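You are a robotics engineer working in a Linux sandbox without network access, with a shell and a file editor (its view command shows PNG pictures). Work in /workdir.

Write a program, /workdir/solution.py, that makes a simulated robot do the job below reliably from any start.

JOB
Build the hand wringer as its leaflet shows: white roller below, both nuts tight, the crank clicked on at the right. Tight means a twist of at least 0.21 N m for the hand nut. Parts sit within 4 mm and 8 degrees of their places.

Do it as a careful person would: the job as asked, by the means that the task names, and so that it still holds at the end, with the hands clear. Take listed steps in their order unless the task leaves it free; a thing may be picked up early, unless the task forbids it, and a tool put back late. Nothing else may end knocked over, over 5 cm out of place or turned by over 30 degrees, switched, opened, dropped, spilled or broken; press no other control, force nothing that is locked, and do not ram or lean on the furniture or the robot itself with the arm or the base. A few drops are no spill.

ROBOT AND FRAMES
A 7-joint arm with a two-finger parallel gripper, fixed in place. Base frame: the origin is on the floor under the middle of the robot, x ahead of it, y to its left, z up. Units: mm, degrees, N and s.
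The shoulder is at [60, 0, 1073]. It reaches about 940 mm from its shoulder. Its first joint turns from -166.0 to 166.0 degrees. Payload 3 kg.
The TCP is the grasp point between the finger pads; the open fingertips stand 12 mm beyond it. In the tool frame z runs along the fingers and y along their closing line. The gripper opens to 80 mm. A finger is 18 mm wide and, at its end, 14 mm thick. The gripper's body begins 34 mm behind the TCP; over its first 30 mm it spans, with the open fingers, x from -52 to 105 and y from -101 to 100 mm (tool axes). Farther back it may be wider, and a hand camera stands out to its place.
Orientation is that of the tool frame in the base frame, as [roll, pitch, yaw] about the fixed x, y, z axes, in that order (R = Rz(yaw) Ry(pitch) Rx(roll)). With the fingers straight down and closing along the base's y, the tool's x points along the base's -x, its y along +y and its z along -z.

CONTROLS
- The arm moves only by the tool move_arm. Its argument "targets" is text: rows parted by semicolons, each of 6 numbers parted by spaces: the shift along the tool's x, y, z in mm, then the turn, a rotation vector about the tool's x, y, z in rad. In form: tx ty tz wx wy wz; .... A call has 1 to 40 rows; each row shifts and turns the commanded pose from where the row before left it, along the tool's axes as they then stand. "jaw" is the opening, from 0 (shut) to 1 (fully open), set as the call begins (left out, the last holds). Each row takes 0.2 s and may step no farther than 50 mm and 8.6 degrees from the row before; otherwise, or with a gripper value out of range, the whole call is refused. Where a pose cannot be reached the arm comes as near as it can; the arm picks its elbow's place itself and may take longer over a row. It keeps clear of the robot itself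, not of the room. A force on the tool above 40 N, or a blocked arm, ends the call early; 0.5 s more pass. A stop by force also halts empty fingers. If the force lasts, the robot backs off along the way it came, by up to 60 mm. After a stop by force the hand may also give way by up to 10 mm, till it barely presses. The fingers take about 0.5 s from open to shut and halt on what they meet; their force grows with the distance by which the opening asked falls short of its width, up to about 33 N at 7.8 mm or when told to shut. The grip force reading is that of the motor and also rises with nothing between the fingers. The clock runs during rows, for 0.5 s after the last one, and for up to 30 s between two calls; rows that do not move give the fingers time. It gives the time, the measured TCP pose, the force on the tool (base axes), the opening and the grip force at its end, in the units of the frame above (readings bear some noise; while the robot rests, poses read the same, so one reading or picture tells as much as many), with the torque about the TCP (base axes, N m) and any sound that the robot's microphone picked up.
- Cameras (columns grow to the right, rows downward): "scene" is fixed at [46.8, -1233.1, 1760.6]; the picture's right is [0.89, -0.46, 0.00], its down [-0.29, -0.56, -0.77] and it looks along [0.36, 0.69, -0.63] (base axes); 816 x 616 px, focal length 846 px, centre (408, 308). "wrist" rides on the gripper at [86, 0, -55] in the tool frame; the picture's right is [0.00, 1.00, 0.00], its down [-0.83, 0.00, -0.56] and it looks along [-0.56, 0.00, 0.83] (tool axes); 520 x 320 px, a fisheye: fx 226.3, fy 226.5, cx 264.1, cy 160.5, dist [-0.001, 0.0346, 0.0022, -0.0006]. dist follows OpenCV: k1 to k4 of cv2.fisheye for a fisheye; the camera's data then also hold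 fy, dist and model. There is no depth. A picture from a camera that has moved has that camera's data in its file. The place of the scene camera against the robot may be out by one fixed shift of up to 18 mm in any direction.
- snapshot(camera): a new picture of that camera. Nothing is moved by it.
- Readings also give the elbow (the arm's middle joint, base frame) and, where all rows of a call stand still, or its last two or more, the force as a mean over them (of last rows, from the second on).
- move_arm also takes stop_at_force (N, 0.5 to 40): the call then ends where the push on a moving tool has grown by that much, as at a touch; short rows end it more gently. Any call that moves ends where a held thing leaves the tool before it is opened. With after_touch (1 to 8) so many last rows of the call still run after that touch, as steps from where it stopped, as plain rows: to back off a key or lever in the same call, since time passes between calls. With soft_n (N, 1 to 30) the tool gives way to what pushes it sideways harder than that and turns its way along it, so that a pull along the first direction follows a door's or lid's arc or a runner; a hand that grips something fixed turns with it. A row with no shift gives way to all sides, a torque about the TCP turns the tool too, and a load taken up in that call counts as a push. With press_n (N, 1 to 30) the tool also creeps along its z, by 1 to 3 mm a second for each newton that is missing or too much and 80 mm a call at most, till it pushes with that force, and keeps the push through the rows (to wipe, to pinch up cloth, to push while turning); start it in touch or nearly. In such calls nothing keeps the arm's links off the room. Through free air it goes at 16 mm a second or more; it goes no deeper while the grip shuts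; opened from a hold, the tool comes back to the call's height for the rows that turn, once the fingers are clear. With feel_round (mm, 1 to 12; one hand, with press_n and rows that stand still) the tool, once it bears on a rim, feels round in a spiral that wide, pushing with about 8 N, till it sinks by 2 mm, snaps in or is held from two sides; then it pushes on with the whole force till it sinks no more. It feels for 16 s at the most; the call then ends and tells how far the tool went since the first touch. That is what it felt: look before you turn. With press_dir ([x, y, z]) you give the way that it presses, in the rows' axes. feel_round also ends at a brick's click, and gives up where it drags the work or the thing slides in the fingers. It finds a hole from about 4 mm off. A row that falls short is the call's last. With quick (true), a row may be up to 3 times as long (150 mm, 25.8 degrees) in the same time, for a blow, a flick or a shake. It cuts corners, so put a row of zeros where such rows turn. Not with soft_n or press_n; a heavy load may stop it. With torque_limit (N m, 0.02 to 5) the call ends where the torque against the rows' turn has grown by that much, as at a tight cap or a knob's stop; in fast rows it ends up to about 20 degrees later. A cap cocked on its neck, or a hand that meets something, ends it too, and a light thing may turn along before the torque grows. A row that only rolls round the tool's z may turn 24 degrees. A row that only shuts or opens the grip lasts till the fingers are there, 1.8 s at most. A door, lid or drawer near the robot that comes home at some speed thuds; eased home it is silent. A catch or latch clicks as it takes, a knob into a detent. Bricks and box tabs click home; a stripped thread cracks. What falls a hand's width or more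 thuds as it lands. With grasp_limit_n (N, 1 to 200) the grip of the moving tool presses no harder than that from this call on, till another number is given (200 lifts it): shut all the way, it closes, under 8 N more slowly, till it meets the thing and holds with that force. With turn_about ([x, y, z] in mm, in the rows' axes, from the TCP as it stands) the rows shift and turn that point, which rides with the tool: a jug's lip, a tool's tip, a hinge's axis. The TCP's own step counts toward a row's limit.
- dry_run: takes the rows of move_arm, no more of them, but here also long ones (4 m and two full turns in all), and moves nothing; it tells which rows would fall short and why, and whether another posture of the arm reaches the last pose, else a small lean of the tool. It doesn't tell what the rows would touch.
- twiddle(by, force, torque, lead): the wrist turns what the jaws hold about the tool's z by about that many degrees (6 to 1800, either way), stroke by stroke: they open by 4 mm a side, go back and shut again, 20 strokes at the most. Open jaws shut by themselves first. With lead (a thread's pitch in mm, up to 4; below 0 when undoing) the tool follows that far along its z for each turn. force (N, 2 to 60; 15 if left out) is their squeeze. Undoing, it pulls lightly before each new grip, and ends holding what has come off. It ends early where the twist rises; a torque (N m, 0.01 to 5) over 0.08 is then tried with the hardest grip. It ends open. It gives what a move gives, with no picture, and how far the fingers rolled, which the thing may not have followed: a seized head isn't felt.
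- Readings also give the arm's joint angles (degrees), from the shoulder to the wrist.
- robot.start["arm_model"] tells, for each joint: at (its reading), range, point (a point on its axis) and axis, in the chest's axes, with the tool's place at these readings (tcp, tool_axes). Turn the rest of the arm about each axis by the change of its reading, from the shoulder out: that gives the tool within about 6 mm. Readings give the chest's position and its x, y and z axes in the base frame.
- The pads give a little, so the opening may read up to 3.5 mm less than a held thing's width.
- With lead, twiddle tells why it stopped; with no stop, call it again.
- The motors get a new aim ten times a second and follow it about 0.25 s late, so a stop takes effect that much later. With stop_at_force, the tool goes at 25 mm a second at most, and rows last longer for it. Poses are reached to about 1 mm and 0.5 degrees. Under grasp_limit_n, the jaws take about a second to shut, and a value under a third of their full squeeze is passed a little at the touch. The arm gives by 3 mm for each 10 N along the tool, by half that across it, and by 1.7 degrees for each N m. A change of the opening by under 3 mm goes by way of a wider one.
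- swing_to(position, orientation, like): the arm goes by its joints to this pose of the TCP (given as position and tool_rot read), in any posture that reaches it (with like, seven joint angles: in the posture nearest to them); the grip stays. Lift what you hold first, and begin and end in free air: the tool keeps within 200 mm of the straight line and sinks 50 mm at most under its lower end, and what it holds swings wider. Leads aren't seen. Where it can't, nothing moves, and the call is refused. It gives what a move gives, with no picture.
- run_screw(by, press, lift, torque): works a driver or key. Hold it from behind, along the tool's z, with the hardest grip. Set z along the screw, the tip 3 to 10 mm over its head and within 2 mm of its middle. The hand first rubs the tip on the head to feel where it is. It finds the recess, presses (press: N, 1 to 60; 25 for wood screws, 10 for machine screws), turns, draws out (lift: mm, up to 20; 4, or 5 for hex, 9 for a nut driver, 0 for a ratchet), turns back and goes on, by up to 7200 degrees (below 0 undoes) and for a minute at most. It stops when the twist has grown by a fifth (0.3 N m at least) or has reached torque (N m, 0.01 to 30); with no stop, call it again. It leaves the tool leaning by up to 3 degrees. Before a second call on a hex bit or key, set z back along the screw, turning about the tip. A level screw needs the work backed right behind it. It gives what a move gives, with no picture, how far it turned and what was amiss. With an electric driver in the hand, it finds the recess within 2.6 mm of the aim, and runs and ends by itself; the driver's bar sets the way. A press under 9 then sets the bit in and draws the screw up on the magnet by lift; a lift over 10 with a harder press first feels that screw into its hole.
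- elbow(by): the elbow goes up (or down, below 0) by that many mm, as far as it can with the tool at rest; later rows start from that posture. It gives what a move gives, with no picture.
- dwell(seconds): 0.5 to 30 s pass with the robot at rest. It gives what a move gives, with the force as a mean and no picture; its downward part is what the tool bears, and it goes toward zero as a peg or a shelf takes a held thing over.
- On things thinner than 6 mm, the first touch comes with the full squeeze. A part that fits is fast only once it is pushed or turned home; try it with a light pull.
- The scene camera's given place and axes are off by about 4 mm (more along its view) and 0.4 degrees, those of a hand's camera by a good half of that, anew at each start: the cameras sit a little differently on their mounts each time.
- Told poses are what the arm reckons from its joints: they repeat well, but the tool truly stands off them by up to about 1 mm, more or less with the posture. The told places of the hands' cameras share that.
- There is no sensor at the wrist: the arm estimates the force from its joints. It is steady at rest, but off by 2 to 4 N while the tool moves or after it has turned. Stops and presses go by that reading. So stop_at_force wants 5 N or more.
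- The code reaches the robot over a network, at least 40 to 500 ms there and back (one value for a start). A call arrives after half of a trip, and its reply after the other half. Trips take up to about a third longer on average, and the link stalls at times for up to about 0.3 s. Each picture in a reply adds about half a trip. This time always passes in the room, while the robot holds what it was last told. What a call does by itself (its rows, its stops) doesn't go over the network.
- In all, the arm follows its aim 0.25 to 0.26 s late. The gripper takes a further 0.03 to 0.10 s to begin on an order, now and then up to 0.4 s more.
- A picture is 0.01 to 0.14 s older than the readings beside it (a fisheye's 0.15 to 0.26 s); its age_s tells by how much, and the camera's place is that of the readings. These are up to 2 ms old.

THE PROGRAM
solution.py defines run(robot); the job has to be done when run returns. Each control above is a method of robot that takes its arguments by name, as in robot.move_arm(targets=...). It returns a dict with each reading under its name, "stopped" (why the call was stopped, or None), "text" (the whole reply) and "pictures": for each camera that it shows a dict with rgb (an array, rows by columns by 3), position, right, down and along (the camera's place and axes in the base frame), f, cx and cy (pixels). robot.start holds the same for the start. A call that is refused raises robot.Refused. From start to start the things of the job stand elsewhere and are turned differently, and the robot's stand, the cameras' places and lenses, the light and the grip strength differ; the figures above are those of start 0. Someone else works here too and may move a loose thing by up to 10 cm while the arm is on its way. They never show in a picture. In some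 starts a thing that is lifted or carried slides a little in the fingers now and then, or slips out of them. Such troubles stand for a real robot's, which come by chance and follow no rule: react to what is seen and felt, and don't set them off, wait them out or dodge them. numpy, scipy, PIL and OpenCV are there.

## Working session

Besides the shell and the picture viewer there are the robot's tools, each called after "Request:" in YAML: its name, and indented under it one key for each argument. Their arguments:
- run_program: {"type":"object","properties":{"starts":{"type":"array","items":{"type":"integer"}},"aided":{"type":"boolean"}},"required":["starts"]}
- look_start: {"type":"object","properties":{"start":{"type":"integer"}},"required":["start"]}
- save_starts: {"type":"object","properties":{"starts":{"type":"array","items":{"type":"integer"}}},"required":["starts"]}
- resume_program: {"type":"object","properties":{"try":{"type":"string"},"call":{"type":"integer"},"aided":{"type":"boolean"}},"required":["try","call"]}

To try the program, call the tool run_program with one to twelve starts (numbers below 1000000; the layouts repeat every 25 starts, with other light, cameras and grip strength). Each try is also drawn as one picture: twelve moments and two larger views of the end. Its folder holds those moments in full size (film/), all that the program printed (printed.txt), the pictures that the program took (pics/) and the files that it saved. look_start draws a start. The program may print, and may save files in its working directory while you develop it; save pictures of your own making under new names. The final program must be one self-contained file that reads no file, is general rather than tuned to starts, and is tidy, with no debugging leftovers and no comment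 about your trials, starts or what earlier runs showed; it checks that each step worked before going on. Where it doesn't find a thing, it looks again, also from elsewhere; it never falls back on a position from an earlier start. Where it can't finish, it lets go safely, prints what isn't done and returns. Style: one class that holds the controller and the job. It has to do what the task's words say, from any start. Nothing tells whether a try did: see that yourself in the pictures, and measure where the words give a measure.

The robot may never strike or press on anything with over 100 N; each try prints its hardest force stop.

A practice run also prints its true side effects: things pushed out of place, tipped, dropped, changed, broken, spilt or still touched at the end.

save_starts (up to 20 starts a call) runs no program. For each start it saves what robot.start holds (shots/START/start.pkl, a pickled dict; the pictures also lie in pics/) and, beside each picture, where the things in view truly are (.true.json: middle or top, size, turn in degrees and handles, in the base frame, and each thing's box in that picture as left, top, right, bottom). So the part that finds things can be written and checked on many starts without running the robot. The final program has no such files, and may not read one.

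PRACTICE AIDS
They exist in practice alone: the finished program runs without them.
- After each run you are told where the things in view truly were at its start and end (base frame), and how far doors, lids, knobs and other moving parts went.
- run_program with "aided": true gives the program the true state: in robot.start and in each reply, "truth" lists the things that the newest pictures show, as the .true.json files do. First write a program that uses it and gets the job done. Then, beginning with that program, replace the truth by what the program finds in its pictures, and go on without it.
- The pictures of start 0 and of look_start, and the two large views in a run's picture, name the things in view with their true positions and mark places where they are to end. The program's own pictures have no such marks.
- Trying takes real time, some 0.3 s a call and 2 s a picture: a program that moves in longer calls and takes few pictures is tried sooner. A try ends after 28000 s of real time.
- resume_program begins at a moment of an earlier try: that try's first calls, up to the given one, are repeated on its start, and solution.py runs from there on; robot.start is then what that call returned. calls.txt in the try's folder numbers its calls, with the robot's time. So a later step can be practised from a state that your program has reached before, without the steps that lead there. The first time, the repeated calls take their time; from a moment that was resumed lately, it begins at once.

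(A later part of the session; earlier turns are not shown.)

```bash
cd /workdir && cat src/h_build.py src/f_find.py
```

```text
    # ------------------------------------------------------------ building

    def over(self, step, seat, height):
        """The tool pose that has the held part this far above its seat."""
        return self.frame @ pose(height * step.seat[:3, 2]) @ seat @ inv(self.held.in_hand)

    def offset(self, step, seat):
        """Where the gripped spot of the held part is, in the axes of its seat."""
        spot = inv(self.held.in_hand)[:3, 3]
        offset = (apply(inv(self.frame), self.tool[:3, 3]) - apply(seat, spot)) @ step.seat[:3, :3]
        LOG("offset", offset)  # DEV
        return offset

    def check_frame(self, views, frame=None):
        """Follows the frame, which stands loose on the board. False if the views show that it is not there."""
        frame = self.frame if frame is None else frame
        screens = [(part.kind.body, frame @ inv(self.frame) @ part.pose) for part in self.built.values()]
        screens += [(self.held.kind.body, self.tool @ self.held.in_hand)] if self.held else []
        shown = sum(outline(FRAME.body, frame, view, screens).lengths.sum() for view in views)
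        if shown < 300:
            return True
        readings = [fit(FRAME.body, frame, views, (mm, mm, 0.3, 0.02, 0.02, degrees), reaches, screens, frame)
                    for mm, degrees, reaches in ((1.5, 0.2, (4, 3, 2, 1.5)), (4, 1, (10, 8, 6, 4, 3, 2, 1.5)))]
        scores = [rating(FRAME, reading, views, screens) for reading in readings]
        nudged = int(scores[1] > max(0.3, 1.3 * scores[0]))
        frame, score = readings[nudged], scores[nudged]
        SEEN("frame", Record(kind=FRAME, pose=frame, score=f"{score:.2f} L{shown:.0f}" + nudged * " NUDGED"), views)  # DEV
        if score < 0.2:
            return shown < 1000 or score == 0
        for part in self.built.values():
            part.pose = frame @ inv(self.frame) @ part.pose
        self.frame = frame
        return True

    def find_frame_again(self):
        view = self.look_at(apply(self.frame, 60 * EZ), 400, heading(self.frame[:3, 1]))
        places = itertools.product(range(-120, 121, 30), range(-120, 121, 30), range(-28, 29, 4))
        poses = [self.frame @ shift(x, y) @ turn(EZ, yaw) for x, y, yaw in places]
        frame = scan(FRAME, poses, [view], (10, 10, 0.3, 0.02, 0.02, 3))
        if not self.check_frame([view], frame) and not self.check_frame([view]):
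            raise Trouble("the frame is nowhere to be seen")
        for s in SIDES:
            post = apply(self.frame, (s * POST_X, 0, 150))
            self.check_frame([view, self.look_at(post, 200, heading(self.frame[:3, 1]) + s * 60)])

    def has_tipped(self, view):
        """Reads the hold anew, and tells whether the part has turned in the fingers."""
        before = self.held.in_hand
        self.check_hold(view)
        return gap(before, self.held.in_hand)[1] > 5

    def line_up(self, step):
        """Brings the held part before its place. Gives its seat, turned to suit the hold."""
        for _ in range(3):
            plan = self.choose_grip(self.held, self.present_hold(), *self.seats(step))
            if not plan:
                break
            seat = pose(-step.slack * step.seat[:3, 2]) @ inv(self.frame) @ plan.end
            self.travel(self.over(step, seat, step.entry + 12))
            view = self.look()
            tipped = self.has_tipped(view)
            if not self.check_frame([view]):
                raise Upset("the frame is not where it was")
            if not tipped:
                self.move(self.over(step, seat, step.entry + 10), self.over(step, seat, step.entry + 4), speed=50)
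                MARK("lined")  # DEV
                return seat
        raise Trouble(f"the {step.name} sits badly in the fingers")

    def feel(self, step, radius, force):
        self.move(rest=10, press_n=force, feel_round=radius, press_dir=self.in_tool(-(self.frame @ step.seat)[:3, 2]))

    def lower_in(self, step):
        """Lowers the held part into its place, feeling for it where it catches, and lets go once it is deep enough.
        The pan is always felt in, as it stands hardly higher with one end on its rim."""
        deep_enough = lambda: self.offset(step, seat)[2] < step.slack + 2.5
        for radius in (3, 6):
            seat = self.line_up(step)
            self.move(self.over(step, seat, step.slack - 1), stop_at_force=7, speed=15)
            for _ in range(2):
                if not deep_enough():
                    self.feel(step, radius, 8)
            if deep_enough() and not (step.kind.long and self.has_tipped(self.look())):
                if step.kind is PAN:
                    self.feel(step, 3, 8)
                    self.offset(step, seat)  # DEV
                return self.let_go(away=EZ * (step.entry - step.slack + 30))
            self.move(shift(z=step.entry + 12 - self.offset(step, seat)[2]) @ self.aim, speed=50)
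        raise Trouble(f"the {step.name} does not go in")

    def click_on(self, step):
        """Pushes the crank onto the shaft till it clicks. A short, light pull tries it and draws the roller back
        to the middle of its play."""
        for radius, force in ((3, 12), (5, 14), (5, 17)):
            seat, self.clicked = self.line_up(step), False
            self.move(self.over(step, seat, -3), stop_at_force=6, speed=10)
            for _ in range(2):
                if not self.clicked:
                    self.feel(step, radius, force)
            outward = self.frame[:3, 0]
            self.move(pose(1.5 * outward) @ self.tool, speed=8)
            if self.clicked:
                return self.let_go()
            self.move(pose((step.entry + 12 - self.offset(step, seat)[2]) * outward) @ self.aim, stop_at_force=12, speed=20)
        raise Trouble("the crank does not click on")

    def inspect(self, step, views):
        """Where the views show the step's part on or above its seat."""
        sort, seat = step.kind, self.frame @ step.seat
        screens = self.screens(seat[:3, 3], self.built.get(step.name))
        if sort.long:
            shifts = np.mgrid[-12:13:2, -4:5:2, 0:step.entry:2].reshape(3, -1).T
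        else:
            shifts = np.outer(np.arange(-3, 3), EZ)
        shifts, guesses = shifts @ seat[:3, :3].T, []
        rolls = range(0, 360, 6) if sort is CRANK else range(0, 60, 6) if sort is NUT else (0,)
        for roll, height in itertools.product(rolls, (0,) if sort.long else np.arange(2, step.entry, 6)):
            T = seat @ shift(z=height) @ turn(EZ, roll)
            scores = likeness(sort, T, views, shifts, screens, rough=True)
            guesses.append((scores.max(), pose(shifts[scores.argmax()]) @ T))
        guesses = [seat] + [guess for _, guess in sorted(guesses, key=lambda guess: -guess[0])[:3]]
        readings = [fit(sort.body, T, views, (1.5, 1.5, 1.5, 1, 1, 4), (3, 2, 1.5), screens, T) for T in guesses]
        scores = np.array([rating(sort, T, views, screens) for T in readings])
        best = scores.argmax() if scores.max() > 1.15 * scores[0] else 0
        offset = (inv(seat) @ readings[best])[:3, 3]
        part = Record(kind=sort, pose=readings[best], score=scores[best], tipped=True, offset=offset)
        SEEN("built", part, views)  # DEV
        return part

    def confirm(self, step):
        """Looks at the part just put in. It stays on the list of built parts only if it sits in its place."""
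        middle = apply(self.frame @ step.seat, step.kind.spot)
        facing = heading(self.frame[:3, 1] if step.kind.long else self.frame[:3, 3] - middle)
        self.move(rest=1, opening=80)
        views = []
        for turned in (None, 0, 60):
            views.append(self.look() if turned is None else self.look_at(middle, 170, facing + turned))
            if not self.check_frame(views) and turned is not None:
                self.find_frame_again()
                views = [self.look_at(apply(self.frame @ step.seat, step.kind.spot), 170, facing)]
            part = self.inspect(step, views)
            TRUTH(step.kind.name.split()[-1])  # DEV
            seated = (np.abs(part.offset) < (3, 3, step.slack + 3 if step.kind is NUT else 3)).all()
            if seated and part.score > (0.22 if turned is None else 0.16):
                self.built[step.name] = part
                return
        del self.built[step.name]
        if part.score > 0.15 and step.kind.long:
            self.loose.append(part)
        self.hints[step.kind.name] = [(middle, 250 if step.kind.long else 340)]
        raise Trouble(f"the {step.name} is not seen in its place")

    def put_in(self, step):
        if step.name not in self.built:
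            if step.kind.long and step.kind is not PAN:
                self.make_room(step)
            self.fetch(step)
            highest = step.seat
            try:
                (self.click_on if step.kind is CRANK else self.lower_in)(step)
            except Lost:
                if np.linalg.norm((inv(self.frame @ step.seat) @ self.tool)[:2, 3]) > 30:
                    raise
                highest = step.seat @ shift(z=step.entry)
            self.built[step.name] = Record(kind=step.kind, pose=self.frame @ highest)
        self.confirm(step)

    def twists(self, count, degrees, enough=np.inf):
        """Rolls the hand clockwise in steps and gives the torque against it after each."""
        torques = []
        while len(torques) < count and max(torques, default=0) < enough:
            self.move(self.aim @ turn(EZ, degrees))
            torques.append(self.reply["ft_torque"][2])
        LOG("   torques", np.array(torques))  # DEV
        return np.array(torques)

    def take_nut(self, nut, roll=0.0):
        """Puts the open fingers round a nut on its stud, with the wrist this far from the middle of its range."""
        tools = np.array([aimed(-EZ, turn(EZ, yaw)[:3, 0], nut.pose[:3, 3] + 15 * EZ) for yaw in range(0, 360, 10)])
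        joints, spare = postures(self.arm, tools)
        tool = tools[np.where(spare > 0, np.abs(joints[:, 6] - (self.arm.low + self.arm.high)[6] / 2 - roll), 999).argmin()]
        self.move(rest=1, opening=46)
        self.travel(shift(z=30) @ tool)
        if self.move(tool, stop_at_force=10, speed=25) and gap(self.tool, tool)[0] > 3:
            raise Trouble("the fingers met something on their way to the nut")

    def tighten(self, step):
        """Runs a nut down till it is seen on the beam, then turns it on till the twist is well over the one asked."""
        felt = [0.0]
        for _ in range(6):
            self.take_nut(self.built[step.name])
            turns = np.clip(self.built[step.name].offset[2] / THREAD + 0.5, 1, 3)
            stopped = self.note(self.robot.twiddle(by=round(360 * turns), lead=THREAD, torque=TIGHT))
            self.settle(self.tool)
            self.move(shift(z=25) @ self.aim, opening=60)
            view = self.look()
            self.check_frame([view])
            nut = self.inspect(step, [view])
            TRUTH("nut")  # DEV
            if nut.score > 0.12:
                self.built[step.name] = nut
            if self.built[step.name].offset[2] > (3 if stopped else 1):
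                continue
            self.take_nut(self.built[step.name], -40)
            start = self.aim
            for _ in range(4):
                idle = self.twists(6, 4).mean()
                self.move(rest=3, opening=0)
                felt.append(np.sort(self.twists(12, 5, idle + 2.8 * TIGHT) - idle)[-2:].mean())
                LOG("twist", felt[-1], idle)  # DEV
                self.move(rest=2, opening=46)
                if any(min(felt[-strokes:]) > margin * TIGHT for strokes, margin in ((1, 2.1), (2, 1.5), (3, 1.3))):
                    self.move(shift(z=40) @ self.aim)
                    return
                self.move(start)
        raise Trouble(f"the {step.name} does not get tight")

    # ------------------------------------------------------------ the job

    def insist(self, action, *arguments, tries=8):
        """Does something, and tries again with empty hands when it goes wrong, unless it keeps going wrong the same way."""
        upset, troubles = False, []
        while True:
            try:
                if upset and self.wood is not None:
                    self.move(shift(z=60) @ self.aim, speed=50)
                    self.find_frame_again()
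                if self.held:
                    self.set_down(self.held.origin)
                return action(*arguments)
            except (Trouble, ValueError, self.robot.Refused) as trouble:
                upset = isinstance(trouble, Upset)
                troubles.append(str(trouble))
                LOG("TROUBLE", trouble)  # DEV
                if len(troubles) == tries or troubles.count(str(trouble)) == 4 and not isinstance(trouble, Lost):
                    raise Trouble(str(trouble)) from trouble
                print(f"Trying again: {trouble}.")

    def get_bearings(self):
        if getattr(self, "resumed", False): return  # DEV
        self.survey([self.find_workplace()])

    def stand_back(self):
        self.move(self.way_out(self.aim, self.joints)[0], speed=100)
        self.move(shift(z=40) @ self.aim, opening=80)

    def work(self):
        to_do = list(LEAFLET)
        to_do = [step for step in to_do if step.name not in self.built]  # DEV
        try:
            self.insist(self.get_bearings, tries=3)
            while to_do:
                MARK(to_do[0].name)  # DEV
                self.insist(self.put_in, to_do[0])
                if to_do[0].kind is NUT:
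                    self.insist(self.tighten, to_do[0], tries=2)
                to_do.pop(0)
            print("The wringer is built.")
        except Trouble as trouble:
            print(f"Stopped: {trouble}. Not done: {', '.join(step.name for step in to_do)}.")
        MARK("end")  # DEV
        if self.frame is not None:
            with contextlib.suppress(Trouble):
                self.insist(self.stand_back, tries=3)


def run(robot):
    Wringer(robot).work()

    def screens(self, near, without=None):
        """The solids that may hide something at this point."""
        things = [(FRAME.body, self.frame)] + [
            (part.kind.body, part.pose) for part in self.parts(without)
            if np.linalg.norm(part.pose[:2, 3] - near[:2]) < 70 + part.kind.size[0] / 2]
        return things + ([(self.held.kind.body, self.tool @ self.held.in_hand)] if self.held else [])

    def find_workplace(self):
        """Finds the frame, first roughly, then by its edges, which also tells how the hand camera sits."""
        scene = self.robot.start["pictures"]["scene"]
        views = [make_view(scene, camera_pose(scene))]
        home, shoulder = self.tool, pose(self.arm.points[1])
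        for sweep in (0, 40, -40, 80, -80, None):
            frame, match = find_frame(views[-1:])
            if match > 0.55:
                self.place_frame(shift(z=30) @ frame)
                views.append(self.look_at(self.frame[:3, 3], 430, heading(self.frame[:3, 1]), lean=20))
                frame, match = find_frame(views[-1:])
                if match > 0.7:
                    break
            if sweep is None:
                raise Trouble("the frame is nowhere to be seen")
            target = shoulder @ turn(EZ, sweep - heading(home[:3, 3] - shoulder[:3, 3])) @ inv(shoulder) @ shift(z=100) @ home
            self.swing(self.joints, postures(self.arm, target @ turn(EY, 30))[0][0])
            views.append(self.look())
        self.place_frame(frame)
        self.place_frame(fit(FRAME.body, self.frame, views[-1:], (10, 10, 10, 0.01, 0.01, 5), (8, 6, 4, 3, 2)))
        LOG("rough frame", frame, match, self.frame)  # DEV
        ahead, views = heading(self.frame[:3, 1]), views[-1:]
        for s, side, lean in ((-1, 75, 0), (-1, -75, 0), (1, -75, 24), (1, 75, 0)):
            views.append(self.look_at(apply(self.frame, (s * POST_X, 0, 150)), 175, ahead + side, lean=lean))
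        readings = [calibrate(rough, self.told_mount, views) for rough in (self.frame, find_frame(views)[0])]
        LOG("calibrations", np.array([reading[0] for reading in readings]))  # DEV
        match, frame, self.mount = max(readings, key=lambda reading: reading[0])
        if match < 0.62:
            raise Trouble("the frame does not look as it should")
        self.place_frame(frame)
        for view in views:
            view.eye = view.tool @ self.mount
        self.wood = balance(views[0], self.board).wood
        LOG("frame", self.frame, "mount", inv(self.told_mount) @ self.mount, sharpness(FRAME, self.frame, views), self.wood)  # DEV
        self.card = find_card(self.frame, [balance(view, self.board) for view in views])
        LOG("card", None if self.card is None else inv(self.frame) @ self.card)  # DEV
        return views[0]

    def place_frame(self, frame):
        away = np.dot(frame[:3, 1], frame[:3, 3] - self.arm.points[1]) > 0
        self.frame = frame if away else frame @ turn(EZ, 180)
        self.board = self.frame @ BOARD_AT

    def missing(self, sort):
        known = self.parts() + ([self.held] if self.held else [])
        return sum(step.kind is sort for step in LEAFLET) - sum(part.kind is sort for part in known)

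    def is_loose(self, part):
        return any(part is other for other in self.loose)

    def collect(self, sort, views, near=None):
        """Adds the parts of a sort that the views show and that are not known yet. Gives the doubtful places."""
        def free(point):
            taken = np.concatenate([moved(part.pose, part.kind.crates) for part in self.parts()] + [self.card_crates()])
            return separation(moved(pose(point), [[crate(-1, 1, -1, 1, -1, 1)]]), taken)[0] > 0

        found, wanted = [], self.missing(sort)
        better = lambda least: [part for part in found if part.score > least and free(apply(part.pose, sort.spot))]
        for place, yaw in likely_places(sort, self.board, views, 6 if sort.long else 20, near) if wanted else ():
            point = apply(self.board, np.r_[place, ground(place) + 8])
            if free(point):
                found.append(recognise(sort, self.board, views, place, yaw, self.screens(point)))
                if near and len(best_views(views, point, ())) < min(len(views), 2):
                    found[-1].score *= 0.8
                if not sort.long and sum(part.score > 0.3 for part in found) > wanted:
                    break
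        if wanted and near and len(views) > 1 and (sort.long or not better(0.3)):
            known = [(FRAME.body, self.frame), (BOARD.body, self.board), (CARD.body, self.card)][:2 + (self.card is not None)]
            known += [(part.kind.body, part.pose) for part in self.parts()]
            found.append(leaning(sort, self.board, views, near[0], known, self.screens(near[0])))
            shares = sorted(in_sight(view, apply(found[-1].pose, sort.core)).mean() for view in views)
            found[-1].score *= (0.85 if sort.long else 0.75) * np.mean(shares[-2:])
        LOG("collect", sort.name, wanted, np.array([part.score for part in found]))  # DEV
        for part in sorted(better(0.2), key=lambda part: -part.score):
            doubts = sum(np.linalg.norm(point - part.pose[:3, 3]) < 15 for name, point in self.mirages if name == sort.name)
            if self.missing(sort) and part.score > 0.2 + 0.04 * doubts and free(apply(part.pose, sort.spot)):
                self.loose.append(part)
                SEEN("found", part, best_views(views, part.pose[:3, 3], (), 2))  # DEV
        return [apply(part.pose, sort.spot) for part in better(0.1)]

    def survey(self, views=(), twist_by=0):
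        """Looks the whole board over for the loose parts, and then closely at what may be a missing one."""
        views = list(views)
        for x, y, side in ((330, 5, 30), (400, -15, -40), (0, -85, 0), (-300, -95, 40), (-400, -35, -30), (-340, 115, 0)):
            facing = heading(self.board[:3, 1]) + side + twist_by
            views.append(self.look_at(apply(self.board, (x, y, 10)), 270, facing, lean=24))
        self.board = fit(BOARD.body, self.board, views, (2, 2, 0.01, 0.01, 0.01, 0.5))
        self.loose = []
        doubtful = [(sort, self.collect(sort, views)) for sort in KINDS]
        for sort, points in doubtful:
            for point in points[:self.missing(sort) + 1]:
                if self.missing(sort):
                    self.look_round(sort, point, 170)

    def refit(self, part, views):
        """A new reading of a lying part, starting from where it was."""
        spread = (4, 4, 2, 4, 4, 8) if part.tipped else (4, 4, 0.7, 0.3, 0.3, 8)
        screens = self.screens(part.pose[:3, 3], part)
        T = fit(part.kind.body, part.pose, views, spread, (5, 3, 2, 1.5), screens)
        return Record(kind=part.kind, pose=T, tipped=part.tipped, score=rating(part.kind, T, views, screens))

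    def read_anew(self, part, views):
        """Takes the better of two readings: the old pose refitted, or a fresh search of the place.
        Tells whether the last view bears it out."""
        on_board, screens = inv(self.board) @ part.pose, self.screens(part.pose[:3, 3], part)
        kept = by_rocking(by_its_ends(self.refit(part, views), views, screens), views, screens)
        fresh = recognise(part.kind, self.board, views, apply(on_board, part.kind.spot)[:2],
                          heading(on_board[:3, 0]) if part.kind.long else None, screens, part.pose[2, 2] < 0)
        SEEN("kept", kept, views)  # DEV
        if fresh.score > 1.1 * kept.score:
            fresh.pose = min((fresh.pose @ same for same in part.kind.alike), key=lambda T: gap(T, part.pose)[1])
            SEEN("fresh", fresh, views)  # DEV
            kept = fresh
        vars(part).update(vars(by_its_face(kept, views, screens)))
        LOG("   last view", rating(part.kind, part.pose, views[-1:], screens), "truth off", OFF(part.kind, part.pose, self.frame))  # DEV
        return part.score > 0.15 and rating(part.kind, part.pose, views[-1:], screens) > 0.12

    def review(self, view, point, but=None):
        """Checks the loose parts round a point against a new view, and looks for those that are no longer there."""
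        for part in list(self.loose):
            core = apply(part.pose, part.kind.core)
            shown = in_sight(view, core, self.screens(part.pose[:3, 3], part)).mean()
            if part is but or np.linalg.norm(core - point, axis=1).min() > 120 or shown < (0.4 if part.kind.long else 0.8):
                continue
            now = self.refit(part, [view])
            if now.score < 0.14:
                SEEN("gone", now, [view])  # DEV
                self.forget(part)
                self.collect(part.kind, [view], (part.pose[:3, 3], 160))
                self.mirages.append((part.kind.name, part.pose[:3, 3]))
            elif gap(now.pose, part.pose)[0] > 4:
                SEEN("shifted", now, [view])  # DEV
                part.pose = now.pose

    def forget(self, part):
        self.loose = [other for other in self.loose if other is not part]
        self.hints[part.kind.name] = [(part.pose[:3, 3], 250)]

    def hint(self, sort, point, distance=250):
        """Notes where to look first for a part of this sort."""
        self.hints.setdefault(sort.name, []).append((point, distance))

    def follow_hint(self, sort):
        while self.missing(sort) and self.hints.get(sort.name):
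            point, distance = self.hints[sort.name].pop()
            for doubtful in self.look_round(sort, point, distance)[:2]:
                if self.missing(sort) and distance > 200:
                    self.look_round(sort, doubtful, 170)

    def look_round(self, sort, point, distance):
        """Looks for a part round a point, from more sides if need be. Gives the doubtful places."""
        point, wanted, views = np.r_[point[:2], self.board[2, 3]], self.missing(sort), []
        if self.width < 78:
            self.move(rest=1, opening=80)
        for lean, radius in ((18, 40), (12, distance), (6, distance))[:3 if distance > 200 else 2]:
            views.append(self.look_at(point, distance + 50 * sort.long, unlike=[view.tool for view in views], lean=lean))
            doubtful = [] if sort.long and len(views) == 1 else self.collect(sort, views, (point, radius))
            if self.missing(sort) < wanted:
                return []
        return doubtful

    def lying(self, sort):
        """The loose parts of a sort. If none is known, looks where one should be and then everywhere."""
        for other in KINDS:
            self.follow_hint(other)
        for twist_by in (-60, 60, None):
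            parts = [part for part in self.loose if part.kind is sort]
            if parts:
                return parts
            if twist_by is None:
                raise Trouble(f"no {sort.name} is to be found")
            self.survey(twist_by=twist_by)
            self.hint(sort, apply(self.frame, twist_by * EX))
            if sort.name in self.falls:
                self.hint(sort, self.falls[sort.name], 300 + twist_by)
            self.follow_hint(sort)
```

```bash
cd /workdir && ls runs/059_start528 | head -20; ls runs/059_start528/film; for s in 526 528 536; do echo == $s; ./lh 059_start$s 'DROP|TROUBLE|MARK|#|plan|drag' 150 | tail -24; done
```

```text
calls.txt
film
film.png
log.txt
pics
printed.txt
seen.pkl
solution.py
state_118.pkl
state_123.pkl
state_140.pkl
state_164.pkl
state_172.pkl
state_193.pkl
state_199.pkl
state_221.pkl
state_234.pkl
state_248.pkl
state_289.pkl
state_294.pkl
00_0s.png
01_26s.png
02_51s.png
03_105s.png
04_137s.png
05_174s.png
06_229s.png
07_284s.png
08_353s.png
09_460s.png
10_575s.png
11_713s.png
== 526
 #88 found pressure pad [-133.0 -94.3 17.2 180.0 58.0 104.8] score 0.30 pics [83]
 #89 kept pressure pad [-132.9 -94.6 16.7 180.0 58.0 105.2] score 0.20 pics [84, 85]
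 #90 gone pressure pad [-133.0 -94.8 16.7 180.0 58.0 105.3] score 0.08 pics [85]
plan 129.87 grip [-11.0 0.00 4.00 0.00 -60.0 180.0] skew [0.00 0.00 0.00] open 54 direct False change 0.65 0.41
 #91 found buffer [-275.4 -178.3 -0.06 0.02 0.00 -0.59] score 0.51 pics [96, 97]
 #92 found buffer [-459.1 -181.0 -12.1 0.02 -0.00 -0.14] score 0.40 pics [97, 96]
 #93 found crank [255.6 -139.2 0.29 -0.01 0.02 -57.6] score 0.48 pics [93, 94]
 #94 found hand nut [283.0 -35.7 0.45 0.01 -0.02 46.2] score 0.43 pics [93, 94]
 #95 found hand nut [217.6 58.7 0.34 0.02 -0.00 13.0] score 0.35 pics [93]
 #96 found top beam [402.0 -10.6 0.19 0.01 0.01 71.8] score 0.41 pics [94, 93]
 #97 found pressure pad [-133.0 -94.5 17.0 180.0 58.0 105.4] score 0.33 pics [99]
 #98 kept pressure pad [-133.1 -94.4 16.6 180.0 58.0 105.2] score 0.22 pics [100, 101]
 #99 gone pressure pad [-133.4 -94.6 16.7 179.9 58.0 105.7] score 0.08 pics [101]
plan 129.90 grip [-11.0 0.00 4.00 -0.00 -60.0 180.0] skew [0.00 0.00 0.00] open 54 direct False change 0.39 0.23
 #100 found pressure pad [-262.0 -260.6 0.68 -145.9 90.0 -56.0] score 0.22 pics [107, 108]
 #101 gone pressure pad [-262.2 -261.7 0.67 -138.1 90.0 -48.4] score 0.00 pics [109]
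 #102 found buffer [-275.2 -178.4 -0.16 0.02 0.00 -0.36] score 0.51 pics [120, 121]
 #103 found buffer [-459.3 -181.0 -12.1 0.02 -0.01 -0.23] score 0.40 pics [121, 120]
 #104 found crank [255.5 -139.4 0.27 0.02 0.01 -57.7] score 0.47 pics [117, 118]
 #105 found hand nut [282.9 -35.8 0.47 0.01 -0.02 45.5] score 0.43 pics [117, 118]
 #106 found hand nut [217.3 58.9 0.37 0.02 -0.00 12.7] score 0.36 pics [117]
 #107 found top beam [401.8 -10.6 -0.09 0.00 -0.01 71.8] score 0.45 pics [118, 117]
 #108 found pressure pad [-81.6 121.7 5.38 -180.0 58.0 94.8] score 0.23 pics [134, 135]
 #109 gone pressure pad [-81.8 121.7 5.38 -180.0 58.0 95.4] score 0.00 pics [136]
== 528
== MARK dropped call 309 cpu 116
TROUBLE TEST blue roller
 #79 found blue roller [-14.0 -104.4 18.4 0.01 0.04 176.4] score 0.45 pics [66, 67]
 #80 kept blue roller [-13.9 -104.3 18.5 0.01 0.06 176.3] score 0.48 pics [68, 69]
plan None
drag blue roller [-23.5 8.55 -0.00] [-13.9 -104.3 49.0 -180.0 -0.02 -90.1]
 #81 found blue roller [-15.6 -103.9 18.2 0.01 0.01 176.4] score 0.39 pics [71, 70]
 #82 kept blue roller [-15.7 -103.6 18.1 0.01 0.01 176.3] score 0.47 pics [72, 73]
plan None
drag blue roller [23.5 8.55 -0.00] [-15.8 -103.6 48.6 -180.0 -0.02 -90.1]
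 #83 found blue roller [-1.34 -96.5 18.0 0.01 0.01 176.4] score 0.40 pics [74, 75]
 #84 kept blue roller [-1.32 -96.4 18.1 0.01 0.03 176.4] score 0.47 pics [76, 77]
plan None
TROUBLE the blue roller cannot be got at where it lies
 #85 kept blue roller [-1.34 -96.2 18.0 0.01 0.05 176.4] score 0.48 pics [78, 79]
plan None
TROUBLE the blue roller cannot be got at where it lies
 #86 kept blue roller [-1.43 -96.3 18.0 0.01 0.06 176.4] score 0.49 pics [80, 81]
plan None
TROUBLE the blue roller cannot be got at where it lies
 #87 kept blue roller [-1.45 -96.3 17.9 0.01 0.07 176.4] score 0.50 pics [82, 83]
plan None
TROUBLE the blue roller cannot be got at where it lies
== MARK end call 380 cpu 189
== 536
plan None
drag top beam [-25.0 -0.01 0.00] [26.7 -86.5 33.1 180.0 -0.01 -90.0]
 #142 found top beam [24.6 -88.4 20.3 -164.2 -0.03 -0.04] score 0.56 pics [139, 138]
 #143 kept top beam [24.6 -88.6 21.0 -162.9 0.00 -0.10] score 0.67 pics [140, 141]
plan None
drag top beam [25.0 0.01 -0.00] [24.6 -86.6 33.3 180.0 -0.01 -90.0]
 #144 found top beam [48.7 -88.7 20.6 164.5 -0.22 -180.0] score 0.57 pics [142, 143]
 #145 kept top beam [48.4 -88.8 20.7 162.4 -0.07 -180.0] score 0.68 pics [144, 145]
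plan None
drag top beam [-25.0 -0.01 0.00] [48.4 -86.7 33.0 180.0 -0.01 -90.0]
 #146 found top beam [26.9 -88.7 20.3 -164.5 0.24 0.04] score 0.56 pics [147, 146]
 #147 kept top beam [26.8 -89.0 20.6 -162.6 0.07 -0.00] score 0.70 pics [148, 149]
plan None
TROUBLE the top beam cannot be got at where it lies
 #148 kept top beam [27.0 -89.1 20.7 -162.1 0.01 -0.03] score 0.70 pics [150, 151]
plan None
TROUBLE the top beam cannot be got at where it lies
 #149 kept top beam [27.2 -89.1 20.7 -162.0 0.06 -0.01] score 0.70 pics [152, 153]
plan None
TROUBLE the top beam cannot be got at where it lies
 #150 kept top beam [27.1 -89.1 20.6 -161.9 0.07 -0.02] score 0.70 pics [154, 155]
plan None
TROUBLE the top beam cannot be got at where it lies
== MARK end call 762 cpu 294
```

```bash
cd /workdir && cat src/b_parts.py; cat dev/drop.py; cat dev/ask4.py
```

```text
from c_arm import *  # BUILD


# ---------------------------------------------------------------- the kit
# The frame's axes: x to the right along the rollers, y away from the robot, z up from the board.

POST_X, STUD_Y, POST_TOP, STUD_TOP, SILL, DECK = 125.0, 20.5, 158.0, 187.0, 44.0, 12.0
BLOCK_HIGH, AXLE_HIGH, PAD_THICK, BEAM_THICK, NUT_HIGH, BOARD_THICK = 40.5, 33.5, 12.0, 14.0, 17.0, 12.0
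SHAFT_END, THREAD, TIGHT = 168.0, 1.25, 0.21
HANDLE = np.array([56.0, 0.0, 34.0])
SIDES = (-1, 1)
BOARD_AT = shift(0, -85)

# Ranges of brightness, tint and blueness (logarithms, measured against the wood of the board).
RED = (-9, 9), (0.45, 9), (-9, 9)
GREEN = (-9, 9), (-9, -0.3), (-9, 0.3)
BLUE = (-9, 9), (-0.4, -0.05), (0.48, 9)
BLACK = (-9, -0.6), (-0.09, 0.09), (0.08, 0.45)
WHITE = (-0.3, 9), (-0.055, 0.05), (0.13, 0.36)
STEEL = (-9, 9), (-0.055, 0.05), (0.13, 0.36)
CREAM = (-9, 9), (-0.13, -0.02), (-0.2, 0.19)
WOOD = (-9, 9), (-0.025, 0.2), (-0.4, 0.08)

UPRIGHT, OVER, TOPPLING = np.eye(4), turn(EX, 180), turn(EX, 60)
HALF_TURNS = [UPRIGHT, turn(EZ, 180)]
ALL_TURNS = [turn(EZ, a) for a in range(0, 360, 15)]


def grips(at, closing, width, cost=0.0, fitting=0, pitches=range(-180, 180, 10)):
    """Tool poses round one closing line. Up to the pitch `fitting` they serve to build the part in."""
    down = -EZ if abs(closing[2]) < 0.9 else EX
    return [Record(tool=pose(at) @ turn(closing, pitch) @ aimed(down, np.cross(side * closing, down)), width=width,
                   cost=cost, fitting=bool(fitting) and abs(pitch) <= fitting) for pitch in pitches for side in SIDES]


def edge_grips(y, thick):
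    """Grips on a flat, long part that stands on its edge."""
    return [Record(tool=aimed(-s * EY, g * EX, (x, s * y, thick / 2)) @ turn(EY, pitch), width=thick,
                   cost=40 + abs(x), fitting=False)
            for x, s, g, pitch in itertools.product(range(-60, 61, 20), SIDES, SIDES, range(-40, 41, 20))]


def kind(name, colour, pieces, crates, bores=(), alike=HALF_TURNS, rests=(UPRIGHT,), holds=(), spot=None, painted=None,
         face=None):
    """A sort of part. alike: turns that leave it the same; rests: ways to lie; spot: the middle of its colour;
    painted: which points bear that colour; face: edges that show only while a flat part is the right way up."""
    size = np.ptp(np.concatenate([piece.corners for piece in pieces]), axis=0)
    spacing = np.clip(size.max() / 60, 1.0, 3.0)
    body = solid(pieces, bores, spacing)
    low = body.corners.min(0)
    cloud = low + size * np.random.default_rng(0).random((4000, 3))
    cloud = cloud[painted(*cloud.T)] if painted else cloud
    palm = moved(np.array([grip.tool for grip in holds]).reshape(-1, 4, 4), hand_crates(80)[8:])
    holds = [grip for grip, room in zip(holds, separation(palm, np.array(crates))) if room > 2]
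    return Record(name=name, colour=colour, body=body, sketch=solid(pieces, bores, 3.5 * spacing), size=size,
                  middle=low + size / 2, spot=low + size / 2 if spot is None else np.array(spot, float),
                  core=cloud[inside(body, cloud)][:60], crates=np.array(crates), alike=alike, rests=rests, grips=holds,
                  long=size[0] > 150, rolls=name.endswith("roller"), face=face and solid(face))


def frame_kind():
    pieces, crates = [box(-145, 145, -65, 65, 0, DECK)], [crate(-145, 145, -65, 65, 0, DECK)]
    post = np.array([(13, DECK), (28, DECK), (28, POST_TOP), (15, POST_TOP), (13, POST_TOP - 5)])
    gusset = np.array([(28, DECK), (59, DECK), (28, 56)])
    for s in SIDES:
        x = sorted((s * (POST_X - 8), s * (POST_X + 8)))
        pieces += [box(*x, -13, 13, DECK, SILL), rod(4, POST_TOP, STUD_TOP - 1.5, (s * POST_X, s * STUD_Y), sides=12)]
        crates += [crate(*x, -28, 28, DECK, SILL), crate(s * 121, s * 129, s * 16.5, s * 24.5, POST_TOP, STUD_TOP)]
        for g in SIDES:
            pieces += [prism((outline * (g, 1))[::g], *x, axis=0) for outline in (post, gusset)]
            crates += [crate(*x, g * y0, g * y1, DECK, top)
                       for y0, y1, top in ((13, 28, POST_TOP), (28, 43, 56), (43, 59, 35))]
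    return kind("frame", GREEN, pieces, crates)


def block_kind():
    pieces = [box(-8.6, 8.6, -12.5, 12.5, 0, 28.5)]
    for s in SIDES:
        pieces += [box(s * 8.6, s * 12.5, -18, 18, 0, 28.5), box(-8.6, 8.6, s * 5.6, s * 12.5, 28.5, BLOCK_HIGH)]
        pieces += [box(s * 8.6, s * 12.5, g * 5.6, g * 18, 28.5, BLOCK_HIGH) for g in SIDES]
    holds = grips((0, 0, 28), EX, 25, fitting=30) + grips((0, 0, 16), EX, 25, 10) + grips((0, 0, 20), EZ, 40.5, 30)
    holds += [grip for s in SIDES for grip in grips((s * 9, 0, 28), EY, 36, 10)]
    return kind("bearing block", CREAM, pieces, [crate(-12.5, 12.5, -18, 18, 0, BLOCK_HIGH)], holds=holds,
                rests=(UPRIGHT, turn(EY, 90), turn(EX, 90), OVER))


def pad_kind():
    pieces = [box(-8.6, 8.6, -12.5, 12.5, 0, PAD_THICK), rod(4, PAD_THICK, 25.5, sides=12)]
    pieces += [box(s * 8.6, s * 12.5, -18, 18, 0, PAD_THICK) for s in SIDES]
    holds = grips((0, 0, 12), EX, 25, fitting=30)
    holds += [grip for at in ((0, 0, 0), (0, 9, 8), (0, -9, 8)) for grip in grips(at, EX, 25, 10)]
    holds += [grip for s in SIDES for z in (4, 11) for grip in grips((s * 11, 0, z), EY, 36, 10)]
    holds += [grip for T in ALL_TURNS[:12] for grip in grips((0, 0, 27), T[:3, 0], 8, 25, pitches=range(-30, 31, 10))]
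    return kind("pressure pad", BLACK, pieces, [crate(-12.5, 12.5, -18, 18, 0, PAD_THICK), crate(-4, 4, -4, 4, 12, 26)],
                rests=(UPRIGHT, turn(EY, 90), turn(EX, 90), turn(EY, 122), turn(EX, 136)), holds=holds, spot=(0, 0, 8))


def buffer_kind():
    flipped = [T @ shift(z=20) @ OVER for T in ALL_TURNS]
    holds = [grip for T in ALL_TURNS[:12] for z, cost in ((17, 0), (3, 0), (10, 5))
             for grip in grips((0, 0, z), T[:3, 0], 22, cost, fitting=180)]
    holds += grips((0, 0, 10), EZ, 20, 20)
    return kind("buffer", RED, [rod(11, 0, 20)], round_crates(11, 0, 20), [rod(4.6, 0, 20, sides=12)],
                ALL_TURNS + flipped, (UPRIGHT, turn(EY, 90)), holds)


def nut_kind():
    sixths = ALL_TURNS[::4]
    holds = [grip for T in ALL_TURNS[:12] for z in (14, 8) for grip in grips((0, 0, z), T[:3, 1], 32, fitting=z > 10)]
    return kind("hand nut", BLACK, [rod(16.7, 5, NUT_HIGH, sides=6), rod(9, 0, 5, sides=12)],
                round_crates(14.5, 0, NUT_HIGH), [rod(4.2, 0, NUT_HIGH, sides=12), rod(6.5, 16.9, NUT_HIGH, sides=16)],
                sixths, (UPRIGHT, turn(EX, 90), OVER), holds, painted=lambda x, y, z: np.hypot(x, y) > 10)


def crank_kind():
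    pieces = [barrel([(11, 0), (11, 18.3), (9.3, 20)], sides=24), box(0, 64, -6.9, 6.9, 0.01, 7),
              barrel([(6.8, 6.5), (8, 15), (9.4, 38), (7.7, 57), (6.7, 58)], HANDLE[:2])]
    crates = round_crates(11, 0, 18) + [crate(0, 64, -7, 7, 0, 7), crate(47, 65, -9, 9, 7, 58)]
    holds = grips((0, 0, 13), EY, 22, fitting=60)
    holds += [grip for a in (-20, 20) for grip in grips((0, 0, 15), turn(EZ, a)[:3, 1], 22, 10, 60, (-50, -40))]
    for grip in holds:
        grip.cost += 40 * (grip.tool[0, 0] < 0)
    holds += [grip for T in ALL_TURNS[:12:2] for grip in grips(HANDLE, T[:3, 0], 18, 25, pitches=range(-180, 180, 15))]
    return kind("crank", GREEN, pieces, crates, alike=[UPRIGHT], spot=(8, 0, 9), painted=lambda x, y, z: x < 45,
                rests=(UPRIGHT, *(turn(EY, 3.5) @ turn(EX, s * 86) for s in SIDES)), holds=holds)


def pan_kind():
    pieces = [box(-99.7, 99.7, -27.6, 27.6, 0, 2)]
    for s in SIDES:
        pieces += [box(-99.7, 99.7, s * 25.6, s * 27.6, 2, 18.8), box(s * 97, s * 99.7, -25.6, 25.6, 2, 18.8)]
    holds = [grip for x in range(-80, 81, 20) for z in (17, 2)
             for grip in grips((x, 0, z), EY, 56, abs(x), fitting=30 * (abs(x) < 50 and z > 2))]
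    holds += [grip for s in SIDES for across, wall, cost in ((EY, 26.6, 70), (EX, 98.3, 100))
              for grip in grips(s * wall * across + 17 * EZ, across, 3, cost, pitches=range(-30, 31, 15))]
    return kind("drain pan", STEEL, pieces, [crate(-100, 100, -28, 28, 0, 20)], rests=(UPRIGHT, OVER, TOPPLING),
                holds=holds + edge_grips(27.6, 18.8), face=[box(s * 96.9, s * 97, -18, 18, 2, 2.05) for s in SIDES])


def beam_kind():
    holds = [grip for x in range(-60, 61, 20) for z in (12, 2)
             for grip in grips((x, 0, z), EY, 58, abs(x), fitting=30 * (abs(x) < 30 and z > 2))]
    holes = lambda low, high: [rod(5, low, high, (s * POST_X, s * STUD_Y), sides=16) for s in SIDES]
    return kind("top beam", WOOD, [box(-145, 145, -29, 29, 0, BEAM_THICK)], [crate(-145, 145, -29, 29, 0, BEAM_THICK)],
                holes(0, BEAM_THICK), rests=(UPRIGHT, OVER, TOPPLING), holds=holds + edge_grips(22, BEAM_THICK),
                face=holes(BEAM_THICK, BEAM_THICK + 0.05))


def roller_kind(name, colour, end):
    pieces = [rod(radius, low, high, axis=0, sides=sides) for radius, low, high, sides in (
        (20, -105, 105, 36), (9, -111.5, -105, 16), (9, 105, 111.5, 16), (5, -142, -111.5, 16), (5, 111.5, end, 16))]
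    crates = moved(turn(EY, 90), round_crates(20, -105, 105) + [crate(-5, 5, -5, 5, -142, end)])
    holds = [grip for x in (0, -20, 20) for grip in grips((x + (end - 142) / 4, 0, 2), EY, 40, abs(x), fitting=30)]
    return kind(name, colour, pieces, crates, alike=HALF_TURNS if end == 142 else [UPRIGHT], holds=holds, spot=(0, 0, 0))


FRAME, PAN, BLOCK, PAD, BUFFER = frame_kind(), pan_kind(), block_kind(), pad_kind(), buffer_kind()
BEAM, NUT, CRANK = beam_kind(), nut_kind(), crank_kind()
WHITE_ROLLER, BLUE_ROLLER = roller_kind("white roller", WHITE, SHAFT_END), roller_kind("blue roller", BLUE, 142)
KINDS = (BLUE_ROLLER, WHITE_ROLLER, PAN, BUFFER, CRANK, BLOCK, PAD, NUT, BEAM)


def step(name, sort, seat, entry, slack=1.0):
    """A part's seat in the frame's axes. It meets the work `entry` above its seat (along the seat's z) and may be
    let go up to `slack` above it."""
    return Record(name=name, kind=sort, seat=seat, entry=entry, slack=slack)


def pair(name, sort, level, top, slack=1.0, aside=0.0):
    return [step(f"{side} {name}", sort, shift(s * POST_X, s * aside, level), top - level, slack)
            for s, side in zip(SIDES, ("left", "right"))]


UPPER, PADS = SILL + BLOCK_HIGH, SILL + 2 * BLOCK_HIGH
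LEAFLET = [
    step("drain pan", PAN, shift(z=DECK), 7),
    *pair("lower block", BLOCK, SILL, POST_TOP, 134 - SILL),
    step("white roller", WHITE_ROLLER, shift(z=SILL + AXLE_HIGH), 17),
    *pair("upper block", BLOCK, UPPER, POST_TOP, 134 - UPPER),
    step("blue roller", BLUE_ROLLER, shift(z=UPPER + AXLE_HIGH), 17),
    *pair("pressure pad", PAD, PADS, POST_TOP, 21),
    *pair("buffer", BUFFER, PADS + PAD_THICK, POST_TOP, 5),
    step("top beam", BEAM, shift(z=POST_TOP), STUD_TOP - POST_TOP),
    *pair("hand nut", NUT, POST_TOP + BEAM_THICK, STUD_TOP, 8, STUD_Y),
    step("crank", CRANK, shift(SHAFT_END - 14, 0, SILL + AXLE_HIGH) @ turn(EY, 90), 14)]

CARD = kind("leaflet", STEEL, [box(-210, 210, 0, 0.5, 0, 297)], [crate(-213, 213, -3, 130, -8, 300)])
BEHIND = moved(shift(0, 100, -BOARD_THICK) @ turn(EX, -26), [crate(-300, 320, 0, 150, 0, 300)])[0]
BOARD = kind("board", WOOD, [box(-440, 440, -165, 165, -BOARD_THICK, 0)], [
    crate(-1500, 1500, -210, 700, -100, -BOARD_THICK), crate(-440, 440, -165, 165, -BOARD_THICK, 0),
    *(crate(x - 7, x + 7, y - 12, y + 12, 0, 23) for x in (-POST_X, POST_X) for y in (-45, -120))])
import random
_X = Record(held=None, when=None, done=set(), rng=None)
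_plain_move = Wringer.move
def _move(self, *targets, speed=150.0, **k):
    """Practice only: opens the fingers at a random moment of a carry, once a part."""
    if _X.rng is None: _X.rng = random.Random(int(abs(self.mount).sum() * 1e6) + int(time.time()))
    if self.held is not _X.held:
        _X.held = self.held; _X.when = _X.rng.uniform(1.0, 8.0)
    if 'stop_at_force' in k and self.held: _X.when = np.inf
    if len(self.built) != getattr(_X, 'n', -1) and len(self.built) > getattr(_X, 'n', -1): _X.n, _X.since = len(self.built), _D.calls
    if _D.calls - _X.since > 330: raise SystemError('no progress')
    name = self.held and self.next_step(self.held.kind).name
    if name and name not in _X.done and targets and 'press_n' not in k and not getattr(self, 'resumed', False):
        here = self.aim
        for i, target in enumerate(targets):
            d, a = gap(here, target); t = 0.2 * (int(max(d / (0.2 * speed), a / 7.5)) + 1)
            if _X.when < t:
                _X.done.add(name)
                _plain_move(self, *targets[:i], between(here, target, max(_X.when, 0) / t), speed=speed, **k)
                LOG('DROP', name, inv(self.frame) @ self.tool @ self.held.in_hand)
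                _plain_move(self, rest=1, opening=self.held.width + 8)
                sort, at, self.held = self.held.kind, apply(self.tool @ self.held.in_hand, self.held.kind.spot), None
                self.falls[sort.name] = at; self.falls[sort.name] = at; self.hint(sort, at); MARK('dropped')
                raise Lost('TEST ' + name)
            _X.when -= t; here = target
    return _plain_move(self, *targets, speed=speed, **k)
Wringer.move = _move
from ask import *
def E(v): return pose(v[:3],Rotation.from_euler('xyz',v[3:],degrees=True).as_matrix())
w=state('054_start523',985); w.held=None
D=seen('056_start523')
for i,pics in ((0,(0,1,2)),(1,(3,4)),(2,(5,6))):
    views=[D.view(k) for k in pics]; T=D.seen[i][2]; sc=w.screens(T[:3,3]); t=time.time()
    p=by_rocking(Record(kind=CRANK,pose=T,tipped=True,score=rating(CRANK,T,views,sc)),views,sc); print(S._f(inv(w.frame)@p.pose),p.score,time.time()-t)
part=Record(kind=CRANK,pose=w.frame@E([151.6,2.06,48.3,94.1,45.4,-6.79]),tipped=True,score=.4); w.loose.append(part)
p=w.plan(part,45); print(p and (p.cost,S._f(inv(w.frame)@p.tool),p.opening,S._f(inv(w.frame)@p.end)))
p=w.plan_drag(part); print(p and (p[0]@w.frame[:3,:3],S._f(inv(w.frame)@p[1])))
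```

View /workdir/runs/059_start528/film/11_713s.png

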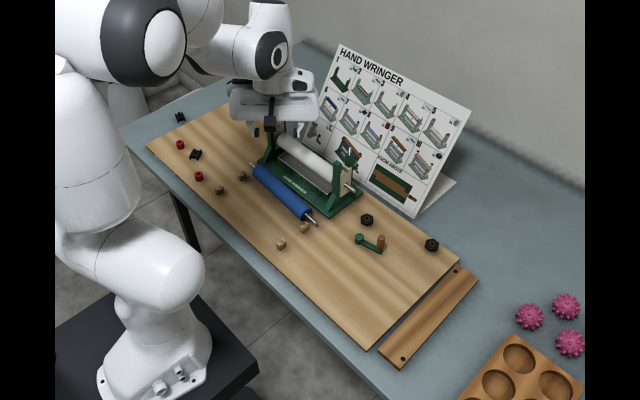

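```bash
cd /workdir && cat src/c_arm.py | sed -n 75,132p; ls runs/059_start528/pics | tail -4; for d in runs/034_*; do echo $d $(grep -c . $d/printed.txt) $(grep slipped $d/printed.txt | sed 's/Trying again: the //; s/ slipped out of the fingers.//' | tr '\n' ','); done
```

```text
def crate(x0, x1, y0, y1, z0, z1):
    """A box as 3 x 5 numbers: its axes, its middle and its half sizes."""
    low, high = np.array([x0, y0, z0], float), np.array([x1, y1, z1], float)
    return np.c_[np.eye(3), (low + high) / 2, np.abs(high - low) / 2]


def moved(T, crates):
    """Crates carried along by one pose or by each of several."""
    T, crates = np.asarray(T)[..., None, :, :], np.asarray(crates)
    out = T[..., :3, :3] @ crates
    out[..., 3] += T[..., :3, 3]
    out[..., 4] = crates[..., 4]
    return out


def round_crates(radius, low, high, at=(0, 0)):
    """Three crates that make up a six-sided bar along z."""
    bar = [crate(-radius * 0.577, radius * 0.577, -radius, radius, low, high)]
    return [moved(shift(*at) @ turn(EZ, a), bar)[0] for a in (0, 60, 120)]


def separation(movers, fixed, most=30.0):
    """For each set of moving crates, the least distance to the fixed ones (by separating axes)."""
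    result = np.full(len(movers), float(most))
    local = np.einsum("nkmi,mij->nkmj", movers[:, :, None, :, 3] - fixed[:, :, 3], fixed[:, :, :3])
    apart = np.linalg.norm(np.maximum(np.abs(local) - fixed[:, :, 4], 0), axis=-1)
    n, k, m = np.nonzero(apart < np.linalg.norm(movers[..., 4], axis=-1)[..., None] + most)
    a, b = movers[n, k], fixed[m]
    for by_edges in (False, True):
        A, B = a[:, :, :3].transpose(0, 2, 1), b[:, :, :3].transpose(0, 2, 1)
        axes = np.cross(A[:, :, None], B[:, None]).reshape(-1, 9, 3) if by_edges else np.concatenate([A, B], 1)
        axes = unit(axes + 1e-9)
        spans = np.abs(axes @ a[:, :, :3]) @ a[:, :, 4:] + np.abs(axes @ b[:, :, :3]) @ b[:, :, 4:]
        widest = (np.abs(axes @ (a - b)[:, :, 3:4]) - spans)[..., 0].max(1)
        best = np.maximum(widest, best) if by_edges else widest
        close = best < most
        a, b, n, best = a[close], b[close], n[close], best[close]
    np.minimum.at(result, n, best)
    return result


def hand_crates(opening):
    half = opening / 2
    fingers = [crate(-wide, wide, side * (half + inner), side * (half + outer), low, high) for side in (1, -1)
               for wide, inner, outer, low, high in ((9, 0, 14.5, 0, 12), (9.5, 0, 18, -8, 0),
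                                                     (10.5, 3, 23, -20, -8), (11, 3, 27, -36, -20))]
    return np.array(fingers + [
        crate(-21, 21, -101, 101, -50, -34), crate(-27, 27, -102, 102, -70, -50), crate(-32, 32, -104, 104, -100, -70),
        crate(-53, -28, -22, 22, -89, -44), crate(74, 111, -14, 14, -84, -46), crate(30, 80, -6, 6, -95, -62),
        crate(-46, 46, -92, 100, -155, -100), crate(-48, 48, -48, 48, -290, -155)])


def forearm_crates(points, axes):
    """The forearm and the wrist housing, from the joints' points and axes."""
    T = np.tile(np.eye(4), (len(points), 1, 1))
    T[:, :3] = np.stack([np.cross(axes[:, 5], axes[:, 4]), axes[:, 5], axes[:, 4], points[:, 5]], -1)
    return moved(T, [crate(-58, 58, -130, 80, -330, 57)])
422_wrist.json
422_wrist.png
425_wrist.json
425_wrist.png
runs/034_start300 4 buffer,
runs/034_start301 4 bearing block,bearing block,bearing block,
runs/034_start303 3 bearing block,blue roller,
runs/034_start305 7 bearing block,top beam,
runs/034_start308 1
runs/034_start309 1
runs/034_start311 3 buffer,top beam,
runs/034_start313 1
runs/034_start316 2 drain pan,
runs/034_start319 4 blue roller,pressure pad,
runs/034_start321 5 bearing block,bearing block,bearing block,
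runs/034_start324 1
```

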